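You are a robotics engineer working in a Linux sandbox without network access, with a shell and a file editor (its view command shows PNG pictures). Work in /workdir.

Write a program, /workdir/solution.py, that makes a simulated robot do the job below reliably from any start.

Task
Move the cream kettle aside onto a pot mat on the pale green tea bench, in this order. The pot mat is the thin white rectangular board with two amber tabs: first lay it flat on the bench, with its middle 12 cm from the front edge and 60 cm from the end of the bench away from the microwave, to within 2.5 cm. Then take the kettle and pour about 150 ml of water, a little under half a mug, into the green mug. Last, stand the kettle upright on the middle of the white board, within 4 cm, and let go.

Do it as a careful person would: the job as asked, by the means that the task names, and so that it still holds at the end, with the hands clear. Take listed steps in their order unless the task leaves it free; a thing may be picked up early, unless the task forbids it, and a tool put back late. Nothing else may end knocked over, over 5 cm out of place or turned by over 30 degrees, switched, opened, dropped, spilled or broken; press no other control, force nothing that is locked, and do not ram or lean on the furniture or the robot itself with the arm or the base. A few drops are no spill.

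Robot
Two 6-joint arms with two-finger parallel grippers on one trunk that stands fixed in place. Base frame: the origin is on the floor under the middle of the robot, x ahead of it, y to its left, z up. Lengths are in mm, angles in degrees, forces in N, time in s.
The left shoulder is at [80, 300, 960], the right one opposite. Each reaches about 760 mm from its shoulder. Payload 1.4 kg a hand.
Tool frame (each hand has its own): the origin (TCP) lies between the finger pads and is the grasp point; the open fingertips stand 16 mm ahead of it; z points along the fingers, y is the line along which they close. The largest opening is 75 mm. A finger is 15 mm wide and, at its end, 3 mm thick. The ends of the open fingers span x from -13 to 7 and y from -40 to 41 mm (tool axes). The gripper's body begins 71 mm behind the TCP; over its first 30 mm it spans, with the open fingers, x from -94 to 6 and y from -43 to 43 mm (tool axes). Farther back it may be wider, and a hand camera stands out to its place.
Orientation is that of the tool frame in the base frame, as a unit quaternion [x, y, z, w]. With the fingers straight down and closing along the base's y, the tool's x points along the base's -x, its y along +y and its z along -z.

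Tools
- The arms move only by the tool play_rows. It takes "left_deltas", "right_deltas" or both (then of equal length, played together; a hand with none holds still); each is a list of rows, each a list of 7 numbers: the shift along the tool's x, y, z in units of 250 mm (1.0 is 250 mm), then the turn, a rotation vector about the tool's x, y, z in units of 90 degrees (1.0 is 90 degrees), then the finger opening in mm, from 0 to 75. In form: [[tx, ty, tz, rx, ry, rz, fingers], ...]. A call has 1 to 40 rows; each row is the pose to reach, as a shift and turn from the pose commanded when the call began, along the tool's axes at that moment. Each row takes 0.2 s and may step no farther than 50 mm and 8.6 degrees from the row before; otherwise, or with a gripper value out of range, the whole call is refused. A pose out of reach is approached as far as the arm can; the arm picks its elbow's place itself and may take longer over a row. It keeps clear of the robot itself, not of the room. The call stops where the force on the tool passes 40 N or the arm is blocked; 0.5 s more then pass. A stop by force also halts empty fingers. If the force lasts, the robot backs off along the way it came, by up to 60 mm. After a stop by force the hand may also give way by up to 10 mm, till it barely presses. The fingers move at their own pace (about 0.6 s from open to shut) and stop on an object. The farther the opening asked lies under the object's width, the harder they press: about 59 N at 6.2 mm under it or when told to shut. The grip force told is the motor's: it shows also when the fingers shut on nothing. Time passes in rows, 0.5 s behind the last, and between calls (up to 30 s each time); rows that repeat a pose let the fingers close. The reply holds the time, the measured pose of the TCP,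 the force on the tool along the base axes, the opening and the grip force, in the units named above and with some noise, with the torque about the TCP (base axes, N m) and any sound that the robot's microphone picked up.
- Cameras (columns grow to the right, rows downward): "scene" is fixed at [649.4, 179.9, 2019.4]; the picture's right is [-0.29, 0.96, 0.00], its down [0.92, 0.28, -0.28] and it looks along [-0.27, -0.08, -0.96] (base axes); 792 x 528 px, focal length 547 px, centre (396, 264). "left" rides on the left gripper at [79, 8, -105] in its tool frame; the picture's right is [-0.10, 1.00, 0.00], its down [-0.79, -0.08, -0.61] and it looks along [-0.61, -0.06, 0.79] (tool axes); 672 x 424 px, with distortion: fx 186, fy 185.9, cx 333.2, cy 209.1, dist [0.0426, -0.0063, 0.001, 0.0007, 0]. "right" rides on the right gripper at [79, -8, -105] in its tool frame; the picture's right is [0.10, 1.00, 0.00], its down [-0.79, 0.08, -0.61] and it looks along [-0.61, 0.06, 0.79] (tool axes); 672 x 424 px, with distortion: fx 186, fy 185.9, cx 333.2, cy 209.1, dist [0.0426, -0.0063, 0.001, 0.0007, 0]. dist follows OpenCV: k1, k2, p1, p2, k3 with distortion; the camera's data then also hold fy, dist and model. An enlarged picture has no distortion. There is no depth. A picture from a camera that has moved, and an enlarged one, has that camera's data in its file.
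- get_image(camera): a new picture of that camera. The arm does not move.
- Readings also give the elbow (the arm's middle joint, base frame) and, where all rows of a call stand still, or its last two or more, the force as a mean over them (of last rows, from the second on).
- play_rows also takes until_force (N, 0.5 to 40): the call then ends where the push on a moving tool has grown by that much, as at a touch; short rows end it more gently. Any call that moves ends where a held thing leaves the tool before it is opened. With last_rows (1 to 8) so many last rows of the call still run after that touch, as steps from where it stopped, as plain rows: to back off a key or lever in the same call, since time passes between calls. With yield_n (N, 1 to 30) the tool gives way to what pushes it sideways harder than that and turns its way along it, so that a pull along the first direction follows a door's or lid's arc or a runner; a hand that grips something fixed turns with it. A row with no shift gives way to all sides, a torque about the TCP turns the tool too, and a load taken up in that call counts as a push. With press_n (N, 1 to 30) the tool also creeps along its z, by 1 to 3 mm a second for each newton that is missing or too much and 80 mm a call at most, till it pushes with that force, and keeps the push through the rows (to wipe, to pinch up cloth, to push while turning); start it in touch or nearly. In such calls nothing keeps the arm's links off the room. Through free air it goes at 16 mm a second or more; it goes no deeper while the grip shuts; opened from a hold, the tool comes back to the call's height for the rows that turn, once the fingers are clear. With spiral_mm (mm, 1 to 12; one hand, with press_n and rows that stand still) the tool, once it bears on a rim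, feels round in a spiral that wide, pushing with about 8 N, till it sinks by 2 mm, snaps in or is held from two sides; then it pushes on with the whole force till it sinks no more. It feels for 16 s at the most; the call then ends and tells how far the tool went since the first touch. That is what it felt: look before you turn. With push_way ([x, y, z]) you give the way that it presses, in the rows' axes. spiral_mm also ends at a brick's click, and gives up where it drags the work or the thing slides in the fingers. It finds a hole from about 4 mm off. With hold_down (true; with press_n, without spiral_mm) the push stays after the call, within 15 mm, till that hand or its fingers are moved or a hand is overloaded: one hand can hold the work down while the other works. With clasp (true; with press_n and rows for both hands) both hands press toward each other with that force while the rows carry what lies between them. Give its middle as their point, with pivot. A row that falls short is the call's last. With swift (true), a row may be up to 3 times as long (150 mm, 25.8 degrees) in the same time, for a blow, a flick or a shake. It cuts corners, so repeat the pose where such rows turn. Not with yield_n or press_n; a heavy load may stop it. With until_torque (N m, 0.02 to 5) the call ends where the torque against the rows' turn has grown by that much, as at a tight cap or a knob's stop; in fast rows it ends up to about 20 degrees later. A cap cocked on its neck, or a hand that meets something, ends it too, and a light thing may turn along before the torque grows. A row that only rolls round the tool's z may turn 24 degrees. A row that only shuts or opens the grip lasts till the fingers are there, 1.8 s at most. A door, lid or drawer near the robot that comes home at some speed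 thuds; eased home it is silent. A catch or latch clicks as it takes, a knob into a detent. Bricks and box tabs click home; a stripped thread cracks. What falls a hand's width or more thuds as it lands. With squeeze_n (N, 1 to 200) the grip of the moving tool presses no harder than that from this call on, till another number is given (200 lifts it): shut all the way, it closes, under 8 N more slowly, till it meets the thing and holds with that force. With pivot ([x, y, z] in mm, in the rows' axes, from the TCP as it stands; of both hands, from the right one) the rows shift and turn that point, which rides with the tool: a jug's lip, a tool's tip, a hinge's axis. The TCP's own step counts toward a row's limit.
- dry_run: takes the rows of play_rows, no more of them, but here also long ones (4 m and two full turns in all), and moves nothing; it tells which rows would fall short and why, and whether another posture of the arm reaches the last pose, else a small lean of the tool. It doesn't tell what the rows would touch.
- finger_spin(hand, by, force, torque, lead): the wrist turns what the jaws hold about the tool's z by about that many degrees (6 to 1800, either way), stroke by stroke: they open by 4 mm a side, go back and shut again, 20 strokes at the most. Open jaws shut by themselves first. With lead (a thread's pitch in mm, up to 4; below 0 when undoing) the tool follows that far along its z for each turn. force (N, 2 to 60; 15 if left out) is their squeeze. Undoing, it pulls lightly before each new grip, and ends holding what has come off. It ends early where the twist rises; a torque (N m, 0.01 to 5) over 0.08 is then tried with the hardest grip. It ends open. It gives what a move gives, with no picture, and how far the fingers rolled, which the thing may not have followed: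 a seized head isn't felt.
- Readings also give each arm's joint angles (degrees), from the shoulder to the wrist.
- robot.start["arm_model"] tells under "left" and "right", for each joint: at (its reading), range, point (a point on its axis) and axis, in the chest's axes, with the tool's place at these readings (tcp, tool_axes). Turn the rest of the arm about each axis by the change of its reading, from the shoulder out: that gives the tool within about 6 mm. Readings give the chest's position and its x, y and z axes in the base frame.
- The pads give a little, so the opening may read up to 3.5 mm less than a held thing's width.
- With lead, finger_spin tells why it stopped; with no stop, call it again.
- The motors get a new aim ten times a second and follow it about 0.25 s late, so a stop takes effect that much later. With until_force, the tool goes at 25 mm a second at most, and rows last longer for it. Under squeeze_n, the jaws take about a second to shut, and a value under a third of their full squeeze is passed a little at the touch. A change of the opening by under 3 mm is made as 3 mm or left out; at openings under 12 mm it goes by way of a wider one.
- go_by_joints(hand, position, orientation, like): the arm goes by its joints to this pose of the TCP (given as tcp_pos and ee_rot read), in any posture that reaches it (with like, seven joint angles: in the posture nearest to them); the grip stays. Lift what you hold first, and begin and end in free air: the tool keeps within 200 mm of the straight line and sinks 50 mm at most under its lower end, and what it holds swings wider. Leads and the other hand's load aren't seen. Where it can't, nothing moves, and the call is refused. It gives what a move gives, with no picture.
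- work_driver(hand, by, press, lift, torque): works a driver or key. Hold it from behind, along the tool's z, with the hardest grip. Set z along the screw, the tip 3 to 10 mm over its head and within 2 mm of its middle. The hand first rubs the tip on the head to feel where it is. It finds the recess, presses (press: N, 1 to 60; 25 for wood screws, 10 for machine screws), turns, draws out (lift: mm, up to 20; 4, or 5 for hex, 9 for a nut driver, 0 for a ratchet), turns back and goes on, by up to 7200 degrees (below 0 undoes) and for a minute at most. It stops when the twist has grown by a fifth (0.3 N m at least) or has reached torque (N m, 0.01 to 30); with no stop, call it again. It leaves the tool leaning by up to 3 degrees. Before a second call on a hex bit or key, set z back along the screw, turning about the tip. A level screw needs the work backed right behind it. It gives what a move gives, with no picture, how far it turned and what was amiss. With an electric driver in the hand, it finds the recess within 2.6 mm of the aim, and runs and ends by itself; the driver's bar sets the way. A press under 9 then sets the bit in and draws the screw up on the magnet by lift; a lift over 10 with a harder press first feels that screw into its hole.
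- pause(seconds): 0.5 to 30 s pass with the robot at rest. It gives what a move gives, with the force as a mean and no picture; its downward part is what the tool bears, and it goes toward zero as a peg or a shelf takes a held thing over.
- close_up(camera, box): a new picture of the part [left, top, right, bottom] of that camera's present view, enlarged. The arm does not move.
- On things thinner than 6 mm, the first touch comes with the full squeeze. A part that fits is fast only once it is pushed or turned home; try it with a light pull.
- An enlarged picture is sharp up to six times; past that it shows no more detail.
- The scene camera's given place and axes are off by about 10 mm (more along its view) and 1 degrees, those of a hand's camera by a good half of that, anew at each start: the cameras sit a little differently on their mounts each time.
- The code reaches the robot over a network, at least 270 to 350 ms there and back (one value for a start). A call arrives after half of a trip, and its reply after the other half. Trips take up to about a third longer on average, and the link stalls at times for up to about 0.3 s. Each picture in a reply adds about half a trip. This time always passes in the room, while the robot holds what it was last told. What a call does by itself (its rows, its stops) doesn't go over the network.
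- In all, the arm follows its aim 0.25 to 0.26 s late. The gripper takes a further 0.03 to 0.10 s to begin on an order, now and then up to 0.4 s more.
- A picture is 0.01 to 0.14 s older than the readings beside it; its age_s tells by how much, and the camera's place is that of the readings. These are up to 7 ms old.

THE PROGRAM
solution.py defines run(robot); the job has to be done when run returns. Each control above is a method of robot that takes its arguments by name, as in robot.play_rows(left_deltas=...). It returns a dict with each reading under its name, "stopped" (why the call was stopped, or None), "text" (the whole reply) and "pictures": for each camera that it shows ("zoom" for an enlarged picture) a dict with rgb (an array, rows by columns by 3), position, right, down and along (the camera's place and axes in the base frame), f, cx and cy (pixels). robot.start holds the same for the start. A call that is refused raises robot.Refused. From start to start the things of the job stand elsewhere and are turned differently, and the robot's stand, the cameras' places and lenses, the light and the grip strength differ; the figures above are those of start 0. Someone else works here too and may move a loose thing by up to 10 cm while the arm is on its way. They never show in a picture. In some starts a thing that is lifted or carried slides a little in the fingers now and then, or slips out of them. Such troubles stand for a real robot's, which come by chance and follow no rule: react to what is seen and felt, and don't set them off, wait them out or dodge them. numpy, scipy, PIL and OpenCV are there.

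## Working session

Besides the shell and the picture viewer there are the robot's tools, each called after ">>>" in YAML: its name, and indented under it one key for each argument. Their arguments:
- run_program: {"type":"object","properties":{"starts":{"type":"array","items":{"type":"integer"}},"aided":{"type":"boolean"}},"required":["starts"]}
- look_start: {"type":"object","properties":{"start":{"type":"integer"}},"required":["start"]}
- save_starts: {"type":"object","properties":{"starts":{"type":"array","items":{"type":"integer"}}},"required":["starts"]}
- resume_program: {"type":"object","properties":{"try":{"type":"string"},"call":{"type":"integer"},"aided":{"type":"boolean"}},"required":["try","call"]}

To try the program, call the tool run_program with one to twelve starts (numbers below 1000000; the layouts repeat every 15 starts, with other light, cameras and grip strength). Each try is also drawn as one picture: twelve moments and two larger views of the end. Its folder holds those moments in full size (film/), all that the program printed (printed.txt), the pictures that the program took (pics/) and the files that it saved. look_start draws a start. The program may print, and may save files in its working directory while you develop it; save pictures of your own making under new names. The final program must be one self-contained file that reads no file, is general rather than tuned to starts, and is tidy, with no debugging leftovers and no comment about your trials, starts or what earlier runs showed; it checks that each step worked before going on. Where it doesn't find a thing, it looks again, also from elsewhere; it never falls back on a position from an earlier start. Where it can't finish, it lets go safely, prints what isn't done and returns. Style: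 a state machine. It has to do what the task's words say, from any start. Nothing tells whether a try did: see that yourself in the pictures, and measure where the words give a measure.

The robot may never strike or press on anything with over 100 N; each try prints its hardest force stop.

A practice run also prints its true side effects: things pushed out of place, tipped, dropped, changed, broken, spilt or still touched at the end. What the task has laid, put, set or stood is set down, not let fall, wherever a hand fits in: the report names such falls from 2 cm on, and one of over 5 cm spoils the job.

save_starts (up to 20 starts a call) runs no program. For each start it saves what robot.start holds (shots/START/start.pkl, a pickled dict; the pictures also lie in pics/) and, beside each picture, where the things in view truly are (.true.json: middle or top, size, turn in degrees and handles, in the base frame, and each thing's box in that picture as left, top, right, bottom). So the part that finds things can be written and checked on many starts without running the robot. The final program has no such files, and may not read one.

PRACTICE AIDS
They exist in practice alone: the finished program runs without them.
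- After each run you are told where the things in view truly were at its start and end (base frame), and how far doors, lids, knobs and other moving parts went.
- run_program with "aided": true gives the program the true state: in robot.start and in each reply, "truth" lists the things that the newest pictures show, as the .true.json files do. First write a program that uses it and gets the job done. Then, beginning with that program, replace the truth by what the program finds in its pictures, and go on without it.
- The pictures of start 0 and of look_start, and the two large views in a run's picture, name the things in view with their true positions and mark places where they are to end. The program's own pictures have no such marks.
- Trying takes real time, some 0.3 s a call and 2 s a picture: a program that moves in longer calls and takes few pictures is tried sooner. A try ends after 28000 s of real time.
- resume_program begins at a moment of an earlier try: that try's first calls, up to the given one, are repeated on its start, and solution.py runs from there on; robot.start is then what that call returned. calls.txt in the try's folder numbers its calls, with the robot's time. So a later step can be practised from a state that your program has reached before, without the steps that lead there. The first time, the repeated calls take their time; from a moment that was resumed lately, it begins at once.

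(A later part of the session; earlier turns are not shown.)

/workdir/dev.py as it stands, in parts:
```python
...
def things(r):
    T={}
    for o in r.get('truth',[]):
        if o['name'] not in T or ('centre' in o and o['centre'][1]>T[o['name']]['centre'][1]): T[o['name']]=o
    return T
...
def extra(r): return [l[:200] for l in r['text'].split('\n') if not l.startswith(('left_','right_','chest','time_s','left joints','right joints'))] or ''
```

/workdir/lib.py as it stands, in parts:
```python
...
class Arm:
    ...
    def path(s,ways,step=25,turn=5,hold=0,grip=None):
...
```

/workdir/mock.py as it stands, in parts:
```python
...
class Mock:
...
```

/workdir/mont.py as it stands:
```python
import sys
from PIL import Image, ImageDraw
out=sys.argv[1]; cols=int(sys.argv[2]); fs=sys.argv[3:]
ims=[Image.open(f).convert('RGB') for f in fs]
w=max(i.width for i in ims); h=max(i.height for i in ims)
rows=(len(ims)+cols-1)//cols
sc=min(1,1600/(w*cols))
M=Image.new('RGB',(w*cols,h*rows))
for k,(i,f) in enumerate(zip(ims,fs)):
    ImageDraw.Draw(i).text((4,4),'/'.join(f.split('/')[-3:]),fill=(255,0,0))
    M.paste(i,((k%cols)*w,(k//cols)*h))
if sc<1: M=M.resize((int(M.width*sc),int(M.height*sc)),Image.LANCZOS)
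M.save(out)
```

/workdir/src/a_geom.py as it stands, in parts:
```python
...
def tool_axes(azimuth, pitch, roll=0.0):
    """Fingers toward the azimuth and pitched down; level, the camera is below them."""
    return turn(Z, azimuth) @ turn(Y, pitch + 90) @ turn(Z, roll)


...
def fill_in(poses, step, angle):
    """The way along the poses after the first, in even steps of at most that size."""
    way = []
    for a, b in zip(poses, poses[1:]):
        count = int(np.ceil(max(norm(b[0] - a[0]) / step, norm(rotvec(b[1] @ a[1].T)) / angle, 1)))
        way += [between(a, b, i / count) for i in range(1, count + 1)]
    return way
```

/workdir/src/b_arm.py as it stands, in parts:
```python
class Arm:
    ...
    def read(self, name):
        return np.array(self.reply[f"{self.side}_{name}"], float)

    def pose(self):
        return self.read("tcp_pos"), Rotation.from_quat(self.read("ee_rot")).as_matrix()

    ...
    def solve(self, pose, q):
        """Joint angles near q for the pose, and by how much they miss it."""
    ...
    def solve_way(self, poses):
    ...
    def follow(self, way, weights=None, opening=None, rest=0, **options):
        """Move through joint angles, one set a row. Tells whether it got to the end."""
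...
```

>>> run_program:
  starts: [13,28,1]
  aided: true

```text
start 13: the program ran to its end; ended at 26 s after 9 calls; force stops 0; side effects: kettle is still touched; picture: runs/023_start13/film.png
truly, at the start (base frame, mm): place mat blank middle [472.0, -237.0, 902.0], turned -90.0 degrees; tea bench top [608.0, 100.0, 900.0], turned -90.0 degrees; kettle middle [688.0, 87.0, 1014.0], turned -90.0 degrees; mug middle [447.0, 234.0, 947.0], turned 135.0 degrees; microwave power dial middle [438.0, 417.0, 1094.0], turned to 180.0 degrees (shut 0.0, open 180.0); teaspoon middle [417.0, -520.0, 907.0], turned -90.0 degrees; kitchen scale tare button middle [489.0, -555.0, 919.0], slid to -0.0 (shut 0.0, open 2.0); tea bench first drawer middle [511.0, 430.0, 797.0], slid to 0.0 (shut 0.0, open 320.0); kitchen scale middle [575.0, -500.0, 909.0], turned -90.0 degrees; microwave door middle [466.0, 646.0, 1041.0], turned to 0.0 degrees (shut 0.0, open 100.0); kettle switch middle [591.0, 63.0, 938.0], turned to 0.0 degrees (shut 0.0, open 14.0); tea bench second drawer middle [511.0, -230.0, 797.0], slid to 0.0 (shut 0.0, open 320.0); toaster browning dial middle [587.0, -230.0, 938.0], turned to 100.0 degrees (shut 0.0, open 250.0); kettle lid middle [689.0, 115.0, 1115.0], turned to -0.0 degrees (shut 0.0, open 82.0); kettle base middle [688.0, 118.0, 911.0], turned -90.0 degrees
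truly, at the end (base frame, mm): place mat blank middle [472.0, -237.0, 902.0], turned -90.0 degrees; tea bench top [608.0, 100.0, 900.0], turned -90.0 degrees; kettle middle [475.0, 38.0, 1093.0], turned -88.0 degrees; mug middle [447.0, 234.0, 947.0], turned 135.0 degrees; kettle lid middle [485.0, 65.0, 1194.0], turned to -0.0 degrees (shut 0.0, open 82.0); kettle switch middle [371.0, 12.0, 1028.0], turned to 0.0 degrees (shut 0.0, open 14.0); teaspoon middle [417.0, -520.0, 907.0], turned -90.0 degrees; toaster cancel button middle [590.0, -170.0, 938.0], slid to -0.0 (shut 0.0, open 2.0); toaster lever middle [696.0, -200.0, 1026.0], slid to -0.0 (shut 0.0, open 76.0); toaster browning dial middle [587.0, -230.0, 938.0], turned to 100.0 degrees (shut 0.0, open 250.0); kitchen scale tare button middle [489.0, -555.0, 919.0], slid to -0.0 (shut 0.0, open 2.0); toaster middle [727.0, -200.0, 995.0], turned -90.0 degrees; kettle base middle [688.0, 118.0, 911.0], turned -90.0 degrees; kitchen scale middle [575.0, -500.0, 909.0], turned -90.0 degrees; tea bench second drawer middle [511.0, -230.0, 797.0], slid to 0.0 (shut 0.0, open 320.0)
truly, parts that move: microwave power dial turns from 0 (shut) to 180 (open) degrees: 180 at the start, 180 to 180 on the way, 180 at the end; kitchen scale tare button slides from 0 (shut) to 2 (open) mm: -0 at the start, -0 to -0 on the way, -0 at the end; tea bench first drawer slides from 0 (shut) to 320 (open) mm: 0 at the start, 0 to 0 on the way, 0 at the end; microwave door turns from 0 (shut) to 100 (open) degrees: 0 at the start, 0 to 0 on the way, 0 at the end; kettle switch turns from 0 (shut) to 14 (open) degrees: 0 at the start, 0 to 0 on the way, 0 at the end; tea bench second drawer slides from 0 (shut) to 320 (open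) mm: 0 at the start, 0 to 0 on the way, 0 at the end; toaster browning dial turns from 0 (shut) to 250 (open) degrees: 100 at the start, 100 to 100 on the way, 100 at the end; kettle lid turns from 0 (shut) to 82 (open) degrees: -0 at the start, -0 to -0 on the way, -0 at the end
12.1 pre z916 d(1,1,3) r(0,0,-0)  | 19.2 carried z996 d(-0,1,5) r(-0,2,-1)  | 
20.8  z997 d(0,1,6) r(-0,2,-1)  | 22.5  z947 d(-0,1,7) r(-1,5,-3)  | 24.0  z951 d(1,2,8) r(-1,6,-3)  | 25.7  z997 d(1,4,9) r(-1,6,-3)  |

start 28: the program ran to its end; ended at 25 s after 9 calls; force stops 0; side effects: kettle is still touched; picture: runs/023_start28/film.png
truly, at the start (base frame, mm): place mat blank middle [472.0, -237.0, 902.0], turned -90.0 degrees; tea bench top [608.0, 100.0, 900.0], turned -90.0 degrees; kettle middle [688.0, 87.0, 1014.0], turned -90.0 degrees; mug middle [447.0, 234.0, 947.0], turned 135.0 degrees; microwave timer dial middle [438.0, 417.0, 997.0], turned to 0.0 degrees (shut 0.0, open 300.0); microwave power dial middle [438.0, 417.0, 1094.0], turned to 180.0 degrees (shut 0.0, open 180.0); teaspoon middle [417.0, -520.0, 907.0], turned -90.0 degrees; tea bench first drawer middle [511.0, 430.0, 797.0], slid to 0.0 (shut 0.0, open 320.0); kitchen scale middle [575.0, -500.0, 909.0], turned -90.0 degrees; microwave door middle [466.0, 646.0, 1041.0], turned to 0.0 degrees (shut 0.0, open 100.0); kettle switch middle [591.0, 63.0, 938.0], turned to 0.0 degrees (shut 0.0, open 14.0); kitchen door lever middle [-31.0, 563.0, 1021.0], turned to -0.0 degrees (shut 0.0, open 40.0); tea bench second drawer middle [511.0, -230.0, 797.0], slid to 0.0 (shut 0.0, open 320.0); kettle lid middle [689.0, 115.0, 1115.0], turned to -0.0 degrees (shut 0.0, open 82.0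); toaster browning dial middle [587.0, -230.0, 938.0], turned to 100.0 degrees (shut 0.0, open 250.0); kettle base middle [688.0, 118.0, 911.0], turned -90.0 degrees
truly, at the end (base frame, mm): place mat blank middle [472.0, -237.0, 902.0], turned -90.0 degrees; tea bench top [608.0, 100.0, 900.0], turned -90.0 degrees; kettle middle [475.0, 38.0, 1093.0], turned -88.0 degrees; mug middle [447.0, 234.0, 947.0], turned 135.0 degrees; kettle lid middle [484.0, 65.0, 1193.0], turned to -0.0 degrees (shut 0.0, open 82.0); kettle switch middle [372.0, 13.0, 1026.0], turned to 0.0 degrees (shut 0.0, open 14.0); teaspoon middle [417.0, -520.0, 907.0], turned -90.0 degrees; toaster cancel button middle [590.0, -170.0, 938.0], slid to -0.0 (shut 0.0, open 2.0); toaster lever middle [696.0, -200.0, 1026.0], slid to -0.0 (shut 0.0, open 76.0); toaster browning dial middle [587.0, -230.0, 938.0], turned to 100.0 degrees (shut 0.0, open 250.0); toaster middle [727.0, -200.0, 995.0], turned -90.0 degrees; kettle base middle [688.0, 118.0, 911.0], turned -90.0 degrees; kitchen scale middle [575.0, -500.0, 909.0], turned -90.0 degrees; tea bench second drawer middle [511.0, -230.0, 797.0], slid to 0.0 (shut 0.0, open 320.0)
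truly, parts that move: microwave timer dial turns from 0 (shut) to 300 (open) degrees: 0 at the start, 0 to 0 on the way, 0 at the end; microwave power dial turns from 0 (shut) to 180 (open) degrees: 180 at the start, 180 to 180 on the way, 180 at the end; tea bench first drawer slides from 0 (shut) to 320 (open) mm: 0 at the start, 0 to 0 on the way, 0 at the end; microwave door turns from 0 (shut) to 100 (open) degrees: 0 at the start, 0 to 0 on the way, 0 at the end; kettle switch turns from 0 (shut) to 14 (open) degrees: 0 at the start, 0 to 0 on the way, 0 at the end; kitchen door lever turns from 0 (shut) to 40 (open) degrees: -0 at the start, -0 to -0 on the way, -0 at the end; tea bench second drawer slides from 0 (shut) to 320 (open) mm: 0 at the start, 0 to 0 on the way, 0 at the end; kettle lid turns from 0 (shut) to 82 (open) degrees: -0 at the start, -0 to -0 on the way, -0 at the end
11.7 pre z916 d(0,1,3) r(-0,0,-0)  | 18.9 carried z997 d(0,1,4) r(-0,0,0)  | 
20.4  z996 d(2,2,6) r(-1,3,-1)  | 22.0  z948 d(0,1,7) r(-1,5,-3)  | 23.5  z950 d(1,2,8) r(-1,5,-3)  | 25.2  z996 d(1,4,9) r(-1,5,-4)  |

start 1: the program ran to its end; ended at 25 s after 9 calls; force stops 0; side effects: kettle is still touched; picture: runs/023_start1/film.png
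truly, at the start (base frame, mm): place mat blank middle [446.0, -35.0, 902.0], turned -90.0 degrees; tea bench top [608.0, 250.0, 900.0], turned -90.0 degrees; kettle middle [688.0, 237.0, 1014.0], turned -90.0 degrees; mug middle [474.0, 459.0, 947.0], turned 50.0 degrees; teaspoon middle [370.0, -340.0, 907.0], turned -90.0 degrees; kitchen scale tare button middle [442.0, -375.0, 919.0], slid to -0.0 (shut 0.0, open 2.0); microwave timer dial middle [438.0, 566.0, 997.0], turned to 0.0 degrees (shut 0.0, open 300.0); microwave power dial middle [438.0, 566.0, 1094.0], turned to 180.0 degrees (shut 0.0, open 180.0); kettle switch middle [591.0, 213.0, 938.0], turned to 0.0 degrees (shut 0.0, open 14.0); kitchen scale middle [528.0, -320.0, 909.0], turned -90.0 degrees; toaster cancel button middle [543.0, 10.0, 938.0], slid to -0.0 (shut 0.0, open 2.0); kettle lid middle [689.0, 265.0, 1115.0], turned to -0.0 degrees (shut 0.0, open 82.0); kettle base middle [688.0, 268.0, 911.0], turned -90.0 degrees; tea bench first drawer middle [511.0, 580.0, 797.0], slid to 0.0 (shut 0.0, open 320.0); toaster browning dial middle [540.0, -50.0, 938.0], turned to 100.0 degrees (shut 0.0, open 250.0)
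truly, at the end (base frame, mm): place mat blank middle [446.0, -35.0, 902.0], turned -90.0 degrees; tea bench top [608.0, 250.0, 900.0], turned -90.0 degrees; kettle middle [472.0, 192.0, 1098.0], turned -86.0 degrees; mug middle [474.0, 459.0, 947.0], turned 50.0 degrees; kettle lid middle [475.0, 219.0, 1199.0], turned to -0.0 degrees (shut 0.0, open 82.0); kettle switch middle [374.0, 162.0, 1026.0], turned to 0.0 degrees (shut 0.0, open 14.0); teaspoon middle [370.0, -340.0, 907.0], turned -90.0 degrees; toaster cancel button middle [543.0, 10.0, 938.0], slid to -0.0 (shut 0.0, open 2.0); toaster lever middle [649.0, -20.0, 1026.0], slid to -0.0 (shut 0.0, open 76.0); toaster browning dial middle [540.0, -50.0, 938.0], turned to 100.0 degrees (shut 0.0, open 250.0); kitchen scale tare button middle [442.0, -375.0, 919.0], slid to -0.0 (shut 0.0, open 2.0); toaster middle [680.0, -20.0, 995.0], turned -90.0 degrees; kettle base middle [688.0, 268.0, 911.0], turned -90.0 degrees; kitchen scale middle [528.0, -320.0, 909.0], turned -90.0 degrees; tea bench second drawer middle [511.0, -80.0, 797.0], slid to 0.0 (shut 0.0, open 320.0); mug middle [768.0, -180.0, 947.0], turned 30.0 degrees
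truly, parts that move: kitchen scale tare button slides from 0 (shut) to 2 (open) mm: -0 at the start, -0 to -0 on the way, -0 at the end; microwave timer dial turns from 0 (shut) to 300 (open) degrees: 0 at the start, 0 to 0 on the way, 0 at the end; microwave power dial turns from 0 (shut) to 180 (open) degrees: 180 at the start, 180 to 180 on the way, 180 at the end; kettle switch turns from 0 (shut) to 14 (open) degrees: 0 at the start, 0 to 0 on the way, 0 at the end; toaster cancel button slides from 0 (shut) to 2 (open) mm: -0 at the start, -0 to -0 on the way, -0 at the end; kettle lid turns from 0 (shut) to 82 (open) degrees: -0 at the start, -0 to -0 on the way, -0 at the end; tea bench first drawer slides from 0 (shut) to 320 (open) mm: 0 at the start, 0 to 0 on the way, 0 at the end; toaster browning dial turns from 0 (shut) to 250 (open) degrees: 100 at the start, 100 to 100 on the way, 100 at the end
11.7 pre z916 d(0,1,4) r(-0,0,-0)  | 18.7 carried z1000 d(-0,-4,3) r(-1,0,0)  | 
20.1  z1000 d(-1,-4,3) r(-1,-0,1)  | 21.7  z951 d(-1,-4,2) r(-1,0,1)  | 23.1  z955 d(1,-3,3) r(-1,0,0)  | 24.7  z1000 d(1,-1,4) r(-1,2,-1)  |
```

```bash
cd /workdir && ls runs/019_start2/pics | grep png | head -14 | tr '\n' ' '; python3 mont.py tmp/m.png 2 runs/019_start2/pics/019_right.png runs/019_start1/pics/019_right.png runs/019_start2/pics/022_zoom.png runs/019_start1/pics/022_zoom.png runs/019_start2/pics/023_zoom.png runs/019_start2/pics/004_zoom.png; python3 - <<'EOF'
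import json,glob
for o in json.load(open(glob.glob('/workdir/shots/0/pics/*scene.true.json')[0]))['things']:
    if o['name'].startswith(('place','mug','kettle')): print(o)
EOF
```

```text
000_left.png 000_right.png 000_scene.png 003_left.png 004_zoom.png 006_left.png 010_left.png 014_left.png 019_right.png 020_zoom.png 022_zoom.png 023_zoom.png 027_zoom.png 030_zoom.png {'name': 'place mat blank', 'centre': [381.0, -196.0, 902.0], 'size': [200.0, 150.0, 4.0], 'yaw': -90.0, 'tilt': 0, 'foot_top_z': [900.0, 904.0], 'box': [211, 203, 322, 293]}
{'name': 'kettle', 'centre': [688.0, 187.0, 1014.0], 'size': [219.0, 156.0, 196.0], 'yaw': -90.0, 'tilt': 0, 'foot_top_z': [916.0, 1112.0], 'handles': [[688.0, 93.0, 1029.0]], 'box': [334, 408, 460, 497]}
{'name': 'mug', 'centre': [435.0, 381.0, 947.0], 'size': [116.0, 78.0, 95.0], 'yaw': 84.0, 'tilt': 0, 'foot_top_z': [900.0, 995.0], 'handles': [[440.0, 434.0, 955.0]], 'box': [493, 321, 555, 367]}
{'name': 'kettle switch', 'centre': [591.0, 163.0, 938.0], 'handles': [[587.0, 160.0, 942.0]], 'moves': 'turns', 'axis': [0.5, -0.87, 0.0], 'pivot': [625.0, 182.0, 938.0], 'now': 0.0, 'shut_open': [0.0, 14.0], 'box': [387, 384, 403, 410]}
{'name': 'kettle lid', 'centre': [689.0, 215.0, 1115.0], 'handles': [[688.0, 231.0, 1138.0]], 'moves': 'turns', 'axis': [1.0, 0.0, 0.0], 'pivot': [688.0, 156.0, 1115.0], 'now': -0.0, 'shut_open': [0.0, 82.0], 'box': [369, 417, 444, 496]}
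{'name': 'kettle base', 'centre': [688.0, 218.0, 911.0], 'size': [179.0, 179.0, 23.0], 'yaw': -90.0, 'tilt': 0, 'foot_top_z': [900.0, 923.0], 'box': [360, 402, 455, 502]}
```

View /workdir/tmp/m.png

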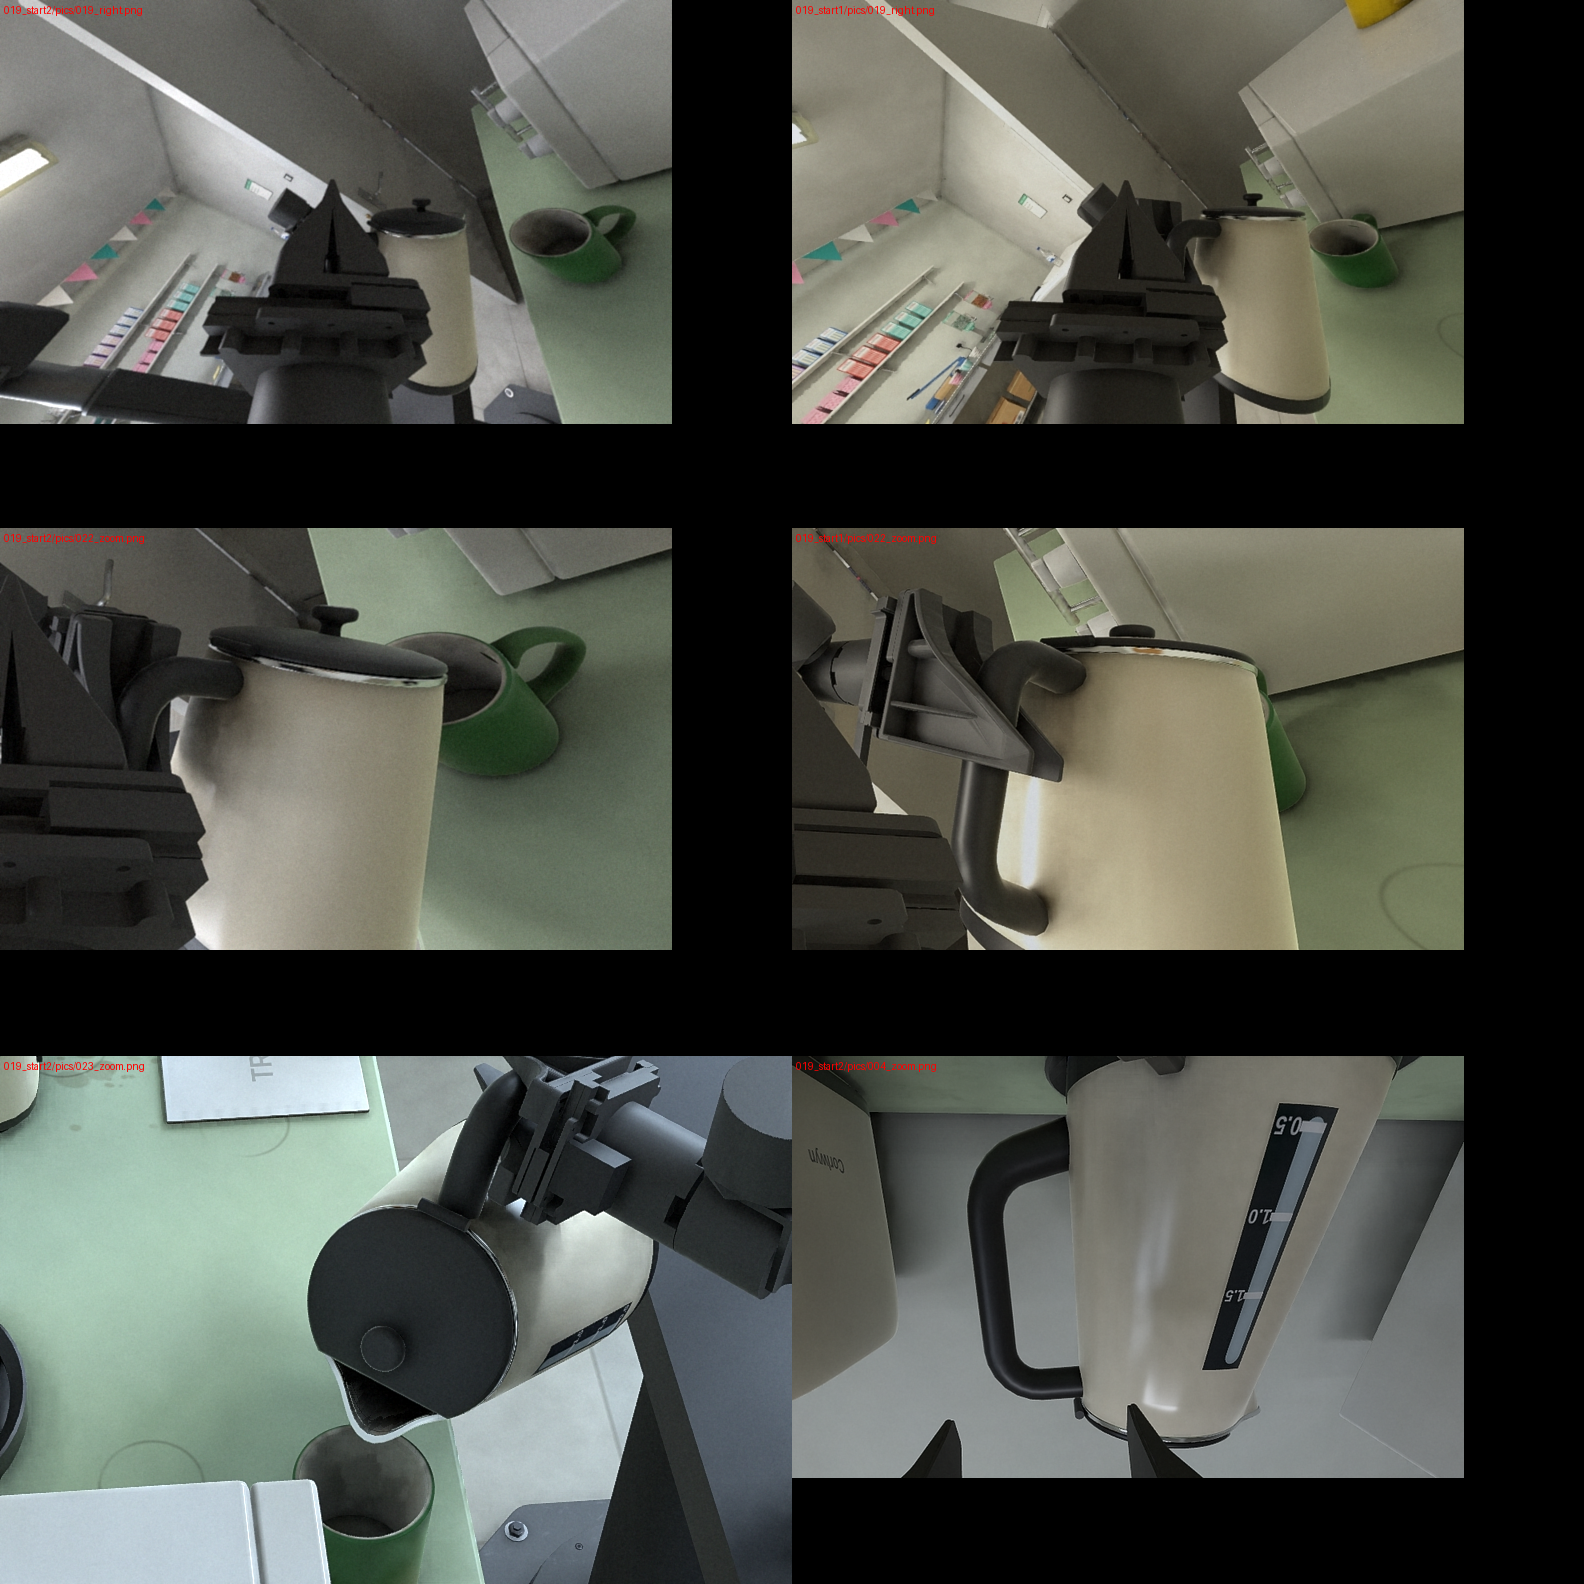

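```bash
cd /workdir && python3 - <<'EOF'
import sys; sys.path.insert(0,'/workdir')
from dev import *
import mock
m=mock.Mock(0); A=Arm(m,'right')
for p in ([380,-300,915],[490,-300,915],[490,-130,915],[430,100,915],[430,-50,915],[490,20,915]):
    out=''
    for az in (0,20,40):
        best=None
        for pitch in range(40,91,5):
            q=A.q.copy()
            for _ in range(3): q,e=A.solve((vec(*p),tool_axes(az,pitch)),q)
            if e<1 and abs(q[3])<80: best=(pitch,q.round())
        out+=f' az{az}: {best}'
    print(p,out)
EOF
cat > exp8.py <<'EOF'
import sys; sys.path.insert(0,'/workdir')
from dev import *
def run(robot):
    s=robot.start; T=things(s)
    A=Arm(robot,'right')
    m=np.array(T['place mat blank']['centre']); by=T['tea bench top']['centre'][1]
    goal=vec(450,by-150,902)
    def log(tag):
        o=things(A.reply)['place mat blank']; print(tag,A.reply['time_s'],'mat',np.array(o['centre'])-goal,o['yaw'],'tip',A.pose()[0]+16*A.pose()[1][:,2]-goal,'F',A.read('force'),extra(A.reply))
    R=tool_axes(20,60); A.load_at=vec(0,0,16)
    def at(p,h): return vec(p[0],p[1],904+h)-16*R[:,2],R
    c=vec(max(370,m[0]-15),m[1],0); d=goal-m
    A.go(at(c,130),at(c,40),opening=0); log('above')
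    way=A.solve_way(fill_in([A.aim,at(c,0)],10,5)); n=len(way)
    A.follow(way+way[-1:]*3,weights=np.r_[[0]*n,-2,-4,-6]); log('down')
    mid=c+[min(d[0],0),0,0] if d[0]<0 else c+[0,d[1],0]
    A.go(at(mid,0),at(c+d,0),step=14); log('dragged')
    A.follow([A.q]*6,weights=np.linspace(-5,0,6)); log('eased')
    A.go(at(c+d,50),step=12); log('up')
EOF
cp exp8.py solution.py
```

```text
[380, -300, 915]  az0: (90, array([ 0., 22., 94., 65., 90.,  0.])) az20: (90, array([  2.,  21.,  94.,  65.,  90., -18.])) az40: (90, array([  5.,  20.,  96.,  64.,  90., -35.]))
[490, -300, 915]  az0: (85, array([ 0., 43., 59., 73., 90.,  0.])) az20: (85, array([  1.,  43.,  60.,  73.,  88., -19.])) az40: (90, array([  3.,  47.,  53.,  80.,  90., -36.]))
[490, -130, 915]  az0: (80, array([21., 47., 53., 71., 94., 21.])) az20: (80, array([22., 47., 53., 70., 90.,  2.])) az40: (80, array([ 22.,  47.,  53.,  71.,  87., -18.]))
[430, 100, 915]  az0: (60, array([ 51.,  58.,  35.,  67., 113.,  47.])) az20: (65, array([ 49.,  58.,  34.,  66., 102.,  26.])) az40: (65, array([48., 54., 41., 60., 93.,  7.]))
[430, -50, 915]  az0: (85, array([32., 47., 52., 76., 93., 32.])) az20: (85, array([33., 49., 50., 77., 91., 13.])) az40: (85, array([34., 49., 50., 77., 90., -6.]))
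[490, 20, 915]  az0: (65, array([ 39.,  56.,  37.,  67., 105.,  36.])) az20: (70, array([37., 65., 19., 77., 96., 16.])) az40: (70, array([37., 62., 24., 73., 89., -3.]))
```

>>> run_program:
  starts: [0,6,7]
  aided: true

```text
start 0: the program crashed; ended at 0 s after 0 calls; force stops 0; side effects: none; picture: runs/024_start0/film.png
truly, at the start (base frame, mm): place mat blank middle [381.0, -196.0, 902.0], turned -90.0 degrees; tea bench top [608.0, 200.0, 900.0], turned -90.0 degrees; kettle middle [688.0, 187.0, 1014.0], turned -90.0 degrees; mug middle [435.0, 381.0, 947.0], turned 84.0 degrees; teaspoon middle [343.0, -420.0, 907.0], turned -90.0 degrees; kitchen scale tare button middle [415.0, -455.0, 919.0], slid to -0.0 (shut 0.0, open 2.0); microwave timer dial middle [438.0, 517.0, 997.0], turned to 0.0 degrees (shut 0.0, open 300.0); microwave power dial middle [438.0, 517.0, 1094.0], turned to 180.0 degrees (shut 0.0, open 180.0); kitchen scale middle [501.0, -400.0, 909.0], turned -90.0 degrees; kettle switch middle [591.0, 163.0, 938.0], turned to 0.0 degrees (shut 0.0, open 14.0); tea bench first drawer middle [511.0, 530.0, 797.0], slid to 0.0 (shut 0.0, open 320.0); kettle lid middle [689.0, 215.0, 1115.0], turned to -0.0 degrees (shut 0.0, open 82.0); kettle base middle [688.0, 218.0, 911.0], turned -90.0 degrees; toaster browning dial middle [513.0, -130.0, 938.0], turned to 100.0 degrees (shut 0.0, open 250.0); toaster cancel button middle [516.0, -70.0, 938.0], slid to -0.0 (shut 0.0, open 2.0)
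truly, at the end (base frame, mm): place mat blank middle [381.0, -196.0, 902.0], turned -90.0 degrees; tea bench top [608.0, 200.0, 900.0], turned -90.0 degrees; kettle middle [688.0, 187.0, 1014.0], turned -90.0 degrees; mug middle [435.0, 381.0, 947.0], turned 84.0 degrees; teaspoon middle [343.0, -420.0, 907.0], turned -90.0 degrees; kitchen scale tare button middle [415.0, -455.0, 919.0], slid to -0.0 (shut 0.0, open 2.0); microwave timer dial middle [438.0, 517.0, 997.0], turned to 0.0 degrees (shut 0.0, open 300.0); microwave power dial middle [438.0, 517.0, 1094.0], turned to 180.0 degrees (shut 0.0, open 180.0); kitchen scale middle [501.0, -400.0, 909.0], turned -90.0 degrees; kettle switch middle [591.0, 163.0, 938.0], turned to 0.0 degrees (shut 0.0, open 14.0); tea bench first drawer middle [511.0, 530.0, 797.0], slid to 0.0 (shut 0.0, open 320.0); kettle lid middle [689.0, 215.0, 1115.0], turned to -0.0 degrees (shut 0.0, open 82.0); kettle base middle [688.0, 218.0, 911.0], turned -90.0 degrees; toaster browning dial middle [513.0, -130.0, 938.0], turned to 100.0 degrees (shut 0.0, open 250.0); toaster cancel button middle [516.0, -70.0, 938.0], slid to -0.0 (shut 0.0, open 2.0)
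truly, parts that move: kitchen scale tare button slides from 0 (shut) to 2 (open) mm: -0 at the start, -0 to -0 on the way, -0 at the end; microwave timer dial turns from 0 (shut) to 300 (open) degrees: 0 at the start, 0 to 0 on the way, 0 at the end; microwave power dial turns from 0 (shut) to 180 (open) degrees: 180 at the start, 180 to 180 on the way, 180 at the end; kettle switch turns from 0 (shut) to 14 (open) degrees: 0 at the start, 0 to 0 on the way, 0 at the end; tea bench first drawer slides from 0 (shut) to 320 (open) mm: 0 at the start, 0 to 0 on the way, 0 at the end; kettle lid turns from 0 (shut) to 82 (open) degrees: -0 at the start, -0 to -0 on the way, -0 at the end; toaster browning dial turns from 0 (shut) to 250 (open) degrees: 100 at the start, 100 to 100 on the way, 100 at the end; toaster cancel button slides from 0 (shut) to 2 (open) mm: -0 at the start, -0 to -0 on the way, -0 at the end
Traceback (most recent call last):
  File "solution.py", line 6, in run
    m=np.array(T['place mat blank']['centre']); by=T['tea bench top']['centre'][1]
                                                   ~^^^^^^^^^^^^^^^^^
KeyError: 'tea bench top'

start 6: the program crashed; ended at 0 s after 0 calls; force stops 0; side effects: none; picture: runs/024_start6/film.png
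truly, at the start (base frame, mm): place mat blank middle [424.0, -221.0, 902.0], turned -90.0 degrees; tea bench top [608.0, 100.0, 900.0], turned -90.0 degrees; kettle middle [688.0, 87.0, 1014.0], turned -90.0 degrees; mug middle [481.0, 261.0, 947.0], turned 175.0 degrees; microwave timer dial middle [438.0, 417.0, 997.0], turned to 0.0 degrees (shut 0.0, open 300.0); microwave power dial middle [438.0, 417.0, 1094.0], turned to 180.0 degrees (shut 0.0, open 180.0); teaspoon middle [345.0, -520.0, 907.0], turned -90.0 degrees; kitchen scale tare button middle [417.0, -555.0, 919.0], slid to -0.0 (shut 0.0, open 2.0); kitchen scale middle [503.0, -500.0, 909.0], turned -90.0 degrees; tea bench first drawer middle [511.0, 430.0, 797.0], slid to 0.0 (shut 0.0, open 320.0); toaster browning dial middle [515.0, -230.0, 938.0], turned to 100.0 degrees (shut 0.0, open 250.0); microwave door middle [466.0, 646.0, 1041.0], turned to 0.0 degrees (shut 0.0, open 100.0); kettle switch middle [591.0, 63.0, 938.0], turned to 0.0 degrees (shut 0.0, open 14.0); toaster cancel button middle [518.0, -170.0, 938.0], slid to -0.0 (shut 0.0, open 2.0); kitchen door lever middle [-31.0, 563.0, 1021.0], turned to -0.0 degrees (shut 0.0, open 40.0); tea bench second drawer middle [511.0, -230.0, 797.0], slid to 0.0 (shut 0.0, open 320.0)
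truly, at the end (base frame, mm): place mat blank middle [424.0, -221.0, 902.0], turned -90.0 degrees; tea bench top [608.0, 100.0, 900.0], turned -90.0 degrees; kettle middle [688.0, 87.0, 1014.0], turned -90.0 degrees; mug middle [481.0, 261.0, 947.0], turned 175.0 degrees; microwave timer dial middle [438.0, 417.0, 997.0], turned to 0.0 degrees (shut 0.0, open 300.0); microwave power dial middle [438.0, 417.0, 1094.0], turned to 180.0 degrees (shut 0.0, open 180.0); teaspoon middle [345.0, -520.0, 907.0], turned -90.0 degrees; kitchen scale tare button middle [417.0, -555.0, 919.0], slid to -0.0 (shut 0.0, open 2.0); kitchen scale middle [503.0, -500.0, 909.0], turned -90.0 degrees; tea bench first drawer middle [511.0, 430.0, 797.0], slid to 0.0 (shut 0.0, open 320.0); toaster browning dial middle [515.0, -230.0, 938.0], turned to 100.0 degrees (shut 0.0, open 250.0); microwave door middle [466.0, 646.0, 1041.0], turned to 0.0 degrees (shut 0.0, open 100.0); kettle switch middle [591.0, 63.0, 938.0], turned to 0.0 degrees (shut 0.0, open 14.0); toaster cancel button middle [518.0, -170.0, 938.0], slid to -0.0 (shut 0.0, open 2.0); kitchen door lever middle [-31.0, 563.0, 1021.0], turned to -0.0 degrees (shut 0.0, open 40.0); tea bench second drawer middle [511.0, -230.0, 797.0], slid to 0.0 (shut 0.0, open 320.0)
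truly, parts that move: microwave timer dial turns from 0 (shut) to 300 (open) degrees: 0 at the start, 0 to 0 on the way, 0 at the end; microwave power dial turns from 0 (shut) to 180 (open) degrees: 180 at the start, 180 to 180 on the way, 180 at the end; kitchen scale tare button slides from 0 (shut) to 2 (open) mm: -0 at the start, -0 to -0 on the way, -0 at the end; tea bench first drawer slides from 0 (shut) to 320 (open) mm: 0 at the start, 0 to 0 on the way, 0 at the end; toaster browning dial turns from 0 (shut) to 250 (open) degrees: 100 at the start, 100 to 100 on the way, 100 at the end; microwave door turns from 0 (shut) to 100 (open) degrees: 0 at the start, 0 to 0 on the way, 0 at the end; kettle switch turns from 0 (shut) to 14 (open) degrees: 0 at the start, 0 to 0 on the way, 0 at the end; toaster cancel button slides from 0 (shut) to 2 (open) mm: -0 at the start, -0 to -0 on the way, -0 at the end
Traceback (most recent call last):
  File "solution.py", line 6, in run
    m=np.array(T['place mat blank']['centre']); by=T['tea bench top']['centre'][1]
                                                   ~^^^^^^^^^^^^^^^^^
KeyError: 'tea bench top'

start 7: the program crashed; ended at 0 s after 0 calls; force stops 0; side effects: none; picture: runs/024_start7/film.png
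truly, at the start (base frame, mm): place mat blank middle [386.0, -129.0, 902.0], turned -90.0 degrees; tea bench top [608.0, 200.0, 900.0], turned -90.0 degrees; kettle middle [688.0, 187.0, 1014.0], turned -90.0 degrees; mug middle [410.0, 287.0, 947.0], turned -102.0 degrees; teaspoon middle [370.0, -390.0, 907.0], turned -90.0 degrees; kitchen scale tare button middle [442.0, -425.0, 919.0], slid to -0.0 (shut 0.0, open 2.0); microwave timer dial middle [438.0, 517.0, 997.0], turned to 0.0 degrees (shut 0.0, open 300.0); microwave power dial middle [438.0, 517.0, 1094.0], turned to 180.0 degrees (shut 0.0, open 180.0); kitchen scale middle [528.0, -370.0, 909.0], turned -90.0 degrees; kettle switch middle [591.0, 163.0, 938.0], turned to 0.0 degrees (shut 0.0, open 14.0); tea bench first drawer middle [511.0, 530.0, 797.0], slid to 0.0 (shut 0.0, open 320.0); kettle lid middle [689.0, 215.0, 1115.0], turned to -0.0 degrees (shut 0.0, open 82.0); kettle base middle [688.0, 218.0, 911.0], turned -90.0 degrees; toaster cancel button middle [543.0, -40.0, 938.0], slid to -0.0 (shut 0.0, open 2.0)
truly, at the end (base frame, mm): place mat blank middle [386.0, -129.0, 902.0], turned -90.0 degrees; tea bench top [608.0, 200.0, 900.0], turned -90.0 degrees; kettle middle [688.0, 187.0, 1014.0], turned -90.0 degrees; mug middle [410.0, 287.0, 947.0], turned -102.0 degrees; teaspoon middle [370.0, -390.0, 907.0], turned -90.0 degrees; kitchen scale tare button middle [442.0, -425.0, 919.0], slid to -0.0 (shut 0.0, open 2.0); microwave timer dial middle [438.0, 517.0, 997.0], turned to 0.0 degrees (shut 0.0, open 300.0); microwave power dial middle [438.0, 517.0, 1094.0], turned to 180.0 degrees (shut 0.0, open 180.0); kitchen scale middle [528.0, -370.0, 909.0], turned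 -90.0 degrees; kettle switch middle [591.0, 163.0, 938.0], turned to 0.0 degrees (shut 0.0, open 14.0); tea bench first drawer middle [511.0, 530.0, 797.0], slid to 0.0 (shut 0.0, open 320.0); kettle lid middle [689.0, 215.0, 1115.0], turned to -0.0 degrees (shut 0.0, open 82.0); kettle base middle [688.0, 218.0, 911.0], turned -90.0 degrees; toaster cancel button middle [543.0, -40.0, 938.0], slid to -0.0 (shut 0.0, open 2.0)
truly, parts that move: kitchen scale tare button slides from 0 (shut) to 2 (open) mm: -0 at the start, -0 to -0 on the way, -0 at the end; microwave timer dial turns from 0 (shut) to 300 (open) degrees: 0 at the start, 0 to 0 on the way, 0 at the end; microwave power dial turns from 0 (shut) to 180 (open) degrees: 180 at the start, 180 to 180 on the way, 180 at the end; kettle switch turns from 0 (shut) to 14 (open) degrees: 0 at the start, 0 to 0 on the way, 0 at the end; tea bench first drawer slides from 0 (shut) to 320 (open) mm: 0 at the start, 0 to 0 on the way, 0 at the end; kettle lid turns from 0 (shut) to 82 (open) degrees: -0 at the start, -0 to -0 on the way, -0 at the end; toaster cancel button slides from 0 (shut) to 2 (open) mm: -0 at the start, -0 to -0 on the way, -0 at the end
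Traceback (most recent call last):
  File "solution.py", line 6, in run
    m=np.array(T['place mat blank']['centre']); by=T['tea bench top']['centre'][1]
                                                   ~^^^^^^^^^^^^^^^^^
KeyError: 'tea bench top'
```

```bash
cd /workdir && sed -i "s/by=T\['tea bench top'\]\['centre'\]\[1\]/by=T['kettle base']['centre'][1]-18/" exp8.py && cp exp8.py solution.py && python3 mock.py solution.py 0 6 7
```

```text
0 mock time 15.9 []
6 mock time 0.0 []Traceback (most recent call last):
  File "/workdir/mock.py", line 26, in <module>
    with contextlib.redirect_stdout(b): runpy.run_path(sys.argv[1])['run'](m)
                                        ~~~~~~~~~~~~~~~~~~~~~~~~~~~~~~~~~~^^^
  File "solution.py", line 6, in run
    m=np.array(T['place mat blank']['centre']); by=T['kettle base']['centre'][1]-18
                                                   ~^^^^^^^^^^^^^^^
KeyError: 'kettle base'
```

>>> run_program:
  starts: [0,7]
  aided: true

```text
start 0: the program ran to its end; ended at 16 s after 5 calls; force stops 0; side effects: none; picture: runs/025_start0/film.png
truly, at the start (base frame, mm): place mat blank middle [381.0, -196.0, 902.0], turned -90.0 degrees; tea bench top [608.0, 200.0, 900.0], turned -90.0 degrees; kettle middle [688.0, 187.0, 1014.0], turned -90.0 degrees; mug middle [435.0, 381.0, 947.0], turned 84.0 degrees; teaspoon middle [343.0, -420.0, 907.0], turned -90.0 degrees; kitchen scale tare button middle [415.0, -455.0, 919.0], slid to -0.0 (shut 0.0, open 2.0); microwave timer dial middle [438.0, 517.0, 997.0], turned to 0.0 degrees (shut 0.0, open 300.0); microwave power dial middle [438.0, 517.0, 1094.0], turned to 180.0 degrees (shut 0.0, open 180.0); kitchen scale middle [501.0, -400.0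, 909.0], turned -90.0 degrees; kettle switch middle [591.0, 163.0, 938.0], turned to 0.0 degrees (shut 0.0, open 14.0); tea bench first drawer middle [511.0, 530.0, 797.0], slid to 0.0 (shut 0.0, open 320.0); kettle lid middle [689.0, 215.0, 1115.0], turned to -0.0 degrees (shut 0.0, open 82.0); kettle base middle [688.0, 218.0, 911.0], turned -90.0 degrees; toaster browning dial middle [513.0, -130.0, 938.0], turned to 100.0 degrees (shut 0.0, open 250.0); toaster cancel button middle [516.0, -70.0, 938.0], slid to -0.0 (shut 0.0, open 2.0)
truly, at the end (base frame, mm): place mat blank middle [442.0, 33.0, 902.0], turned -90.0 degrees; tea bench top [608.0, 200.0, 900.0], turned -90.0 degrees; kettle middle [688.0, 187.0, 1014.0], turned -90.0 degrees; mug middle [435.0, 381.0, 947.0], turned 84.0 degrees; toaster cancel button middle [516.0, -70.0, 938.0], slid to -0.0 (shut 0.0, open 2.0); toaster browning dial middle [513.0, -130.0, 938.0], turned to 100.0 degrees (shut 0.0, open 250.0); kettle switch middle [591.0, 163.0, 938.0], turned to 0.0 degrees (shut 0.0, open 14.0); toaster lever middle [622.0, -100.0, 1026.0], slid to -0.0 (shut 0.0, open 76.0); tea bench second drawer middle [511.0, -130.0, 797.0], slid to 0.0 (shut 0.0, open 320.0); microwave timer dial middle [438.0, 517.0, 997.0], turned to 0.0 degrees (shut 0.0, open 300.0); toaster middle [653.0, -100.0, 995.0], turned -90.0 degrees; microwave power dial middle [438.0, 517.0, 1094.0], turned to 180.0 degrees (shut 0.0, open 180.0); kettle base middle [688.0, 218.0, 911.0], turned -90.0 degrees; kettle lid middle [689.0, 215.0, 1115.0], turned to -0.0 degrees (shut 0.0, open 82.0); tea bench first drawer middle [511.0, 530.0, 797.0], slid to 0.0 (shut 0.0, open 320.0); mug middle [742.0, -260.0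, 947.0], turned 30.0 degrees
truly, parts that move: kitchen scale tare button slides from 0 (shut) to 2 (open) mm: -0 at the start, -0 to -0 on the way, -0 at the end; microwave timer dial turns from 0 (shut) to 300 (open) degrees: 0 at the start, 0 to 0 on the way, 0 at the end; microwave power dial turns from 0 (shut) to 180 (open) degrees: 180 at the start, 180 to 180 on the way, 180 at the end; kettle switch turns from 0 (shut) to 14 (open) degrees: 0 at the start, 0 to 0 on the way, 0 at the end; tea bench first drawer slides from 0 (shut) to 320 (open) mm: 0 at the start, 0 to 0 on the way, 0 at the end; kettle lid turns from 0 (shut) to 82 (open) degrees: -0 at the start, -0 to -0 on the way, -0 at the end; toaster browning dial turns from 0 (shut) to 250 (open) degrees: 100 at the start, 100 to 100 on the way, 100 at the end; toaster cancel button slides from 0 (shut) to 2 (open) mm: -0 at the start, -0 to -0 on the way, -0 at the end
above 3.9 mat [ -69. -246.    0.] -90.0 tip [ -76.9 -245.5   41.2] F [-0.4 -0.7  2.7] 
down 6.1 mat [ -69. -246.    0.] -90.0 tip [ -79.8 -245.4   12.7] F [-4.2 -3.2 17.1] 
dragged 11.6 mat [-25. -30.   0.] -90.0 tip [-35.3 -17.8  10.7] F [-8.2 -5.5 10.9] 
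eased 13.6 mat [ -9. -17.   0.] -90.0 tip [-14.2  -1.4  16.4] F [2.7 4.5 6.5] 
up 15.4 mat [ -8. -17.   0.] -90.0 tip [-11.3  -0.9  53.2] F [-3.4 -3.6 -2.1]

start 7: the program ran to its end; ended at 15 s after 5 calls; force stops 0; side effects: none; picture: runs/025_start7/film.png
truly, at the start (base frame, mm): place mat blank middle [386.0, -129.0, 902.0], turned -90.0 degrees; tea bench top [608.0, 200.0, 900.0], turned -90.0 degrees; kettle middle [688.0, 187.0, 1014.0], turned -90.0 degrees; mug middle [410.0, 287.0, 947.0], turned -102.0 degrees; teaspoon middle [370.0, -390.0, 907.0], turned -90.0 degrees; kitchen scale tare button middle [442.0, -425.0, 919.0], slid to -0.0 (shut 0.0, open 2.0); microwave timer dial middle [438.0, 517.0, 997.0], turned to 0.0 degrees (shut 0.0, open 300.0); microwave power dial middle [438.0, 517.0, 1094.0], turned to 180.0 degrees (shut 0.0, open 180.0); kitchen scale middle [528.0, -370.0, 909.0], turned -90.0 degrees; kettle switch middle [591.0, 163.0, 938.0], turned to 0.0 degrees (shut 0.0, open 14.0); tea bench first drawer middle [511.0, 530.0, 797.0], slid to 0.0 (shut 0.0, open 320.0); kettle lid middle [689.0, 215.0, 1115.0], turned to -0.0 degrees (shut 0.0, open 82.0); kettle base middle [688.0, 218.0, 911.0], turned -90.0 degrees; toaster cancel button middle [543.0, -40.0, 938.0], slid to -0.0 (shut 0.0, open 2.0)
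truly, at the end (base frame, mm): place mat blank middle [432.0, 43.0, 902.0], turned -91.0 degrees; tea bench top [608.0, 200.0, 900.0], turned -90.0 degrees; kettle middle [688.0, 187.0, 1014.0], turned -90.0 degrees; mug middle [410.0, 287.0, 947.0], turned -102.0 degrees; toaster cancel button middle [543.0, -40.0, 938.0], slid to -0.0 (shut 0.0, open 2.0); toaster browning dial middle [540.0, -100.0, 938.0], turned to 100.0 degrees (shut 0.0, open 250.0); kettle switch middle [591.0, 163.0, 938.0], turned to 0.0 degrees (shut 0.0, open 14.0); microwave timer dial middle [438.0, 517.0, 997.0], turned to 0.0 degrees (shut 0.0, open 300.0); tea bench second drawer middle [511.0, -130.0, 797.0], slid to 0.0 (shut 0.0, open 320.0); microwave power dial middle [438.0, 517.0, 1094.0], turned to 180.0 degrees (shut 0.0, open 180.0); toaster lever middle [649.0, -70.0, 1026.0], slid to -0.0 (shut 0.0, open 76.0); toaster middle [680.0, -70.0, 995.0], turned -90.0 degrees; kettle base middle [688.0, 218.0, 911.0], turned -90.0 degrees; kettle lid middle [689.0, 215.0, 1115.0], turned to -0.0 degrees (shut 0.0, open 82.0); tea bench first drawer middle [511.0, 530.0, 797.0], slid to 0.0 (shut 0.0, open 320.0); kitchen scale middle [528.0, -370.0, 909.0], turned -90.0 degrees
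truly, parts that move: kitchen scale tare button slides from 0 (shut) to 2 (open) mm: -0 at the start, -0 to -0 on the way, -0 at the end; microwave timer dial turns from 0 (shut) to 300 (open) degrees: 0 at the start, 0 to 0 on the way, 0 at the end; microwave power dial turns from 0 (shut) to 180 (open) degrees: 180 at the start, 180 to 180 on the way, 180 at the end; kettle switch turns from 0 (shut) to 14 (open) degrees: 0 at the start, 0 to 0 on the way, 0 at the end; tea bench first drawer slides from 0 (shut) to 320 (open) mm: 0 at the start, 0 to 0 on the way, 0 at the end; kettle lid turns from 0 (shut) to 82 (open) degrees: -0 at the start, -0 to -0 on the way, -0 at the end; toaster cancel button slides from 0 (shut) to 2 (open) mm: -0 at the start, -0 to -0 on the way, -0 at the end; toaster browning dial turns from 0 (shut) to 250 (open) degrees: 100 at the start, 100 to 100 on the way, 100 at the end
above 4.6 mat [ -64. -179.    0.] -90.0 tip [ -79.1 -178.4   40.2] F [0.3 0.  2.7] 
down 6.8 mat [ -64. -179.    0.] -90.0 tip [ -79.4 -178.8    2.7] F [-2.  -1.7  9.2] 
dragged 11.3 mat [-19.  -7.   0.] -91.0 tip [-30.6  -2.7   4.1] F [-9.5 -6.5  7.3] 
eased 13.4 mat [-18.  -7.   0.] -91.0 tip [-17.5  -1.2   5.7] F [-4.7 -4.2 -1.1] 
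up 15.3 mat [-18.  -7.   0.] -91.0 tip [-15.9  -0.3  51.4] F [-4.3 -4.6 -1.8]
```

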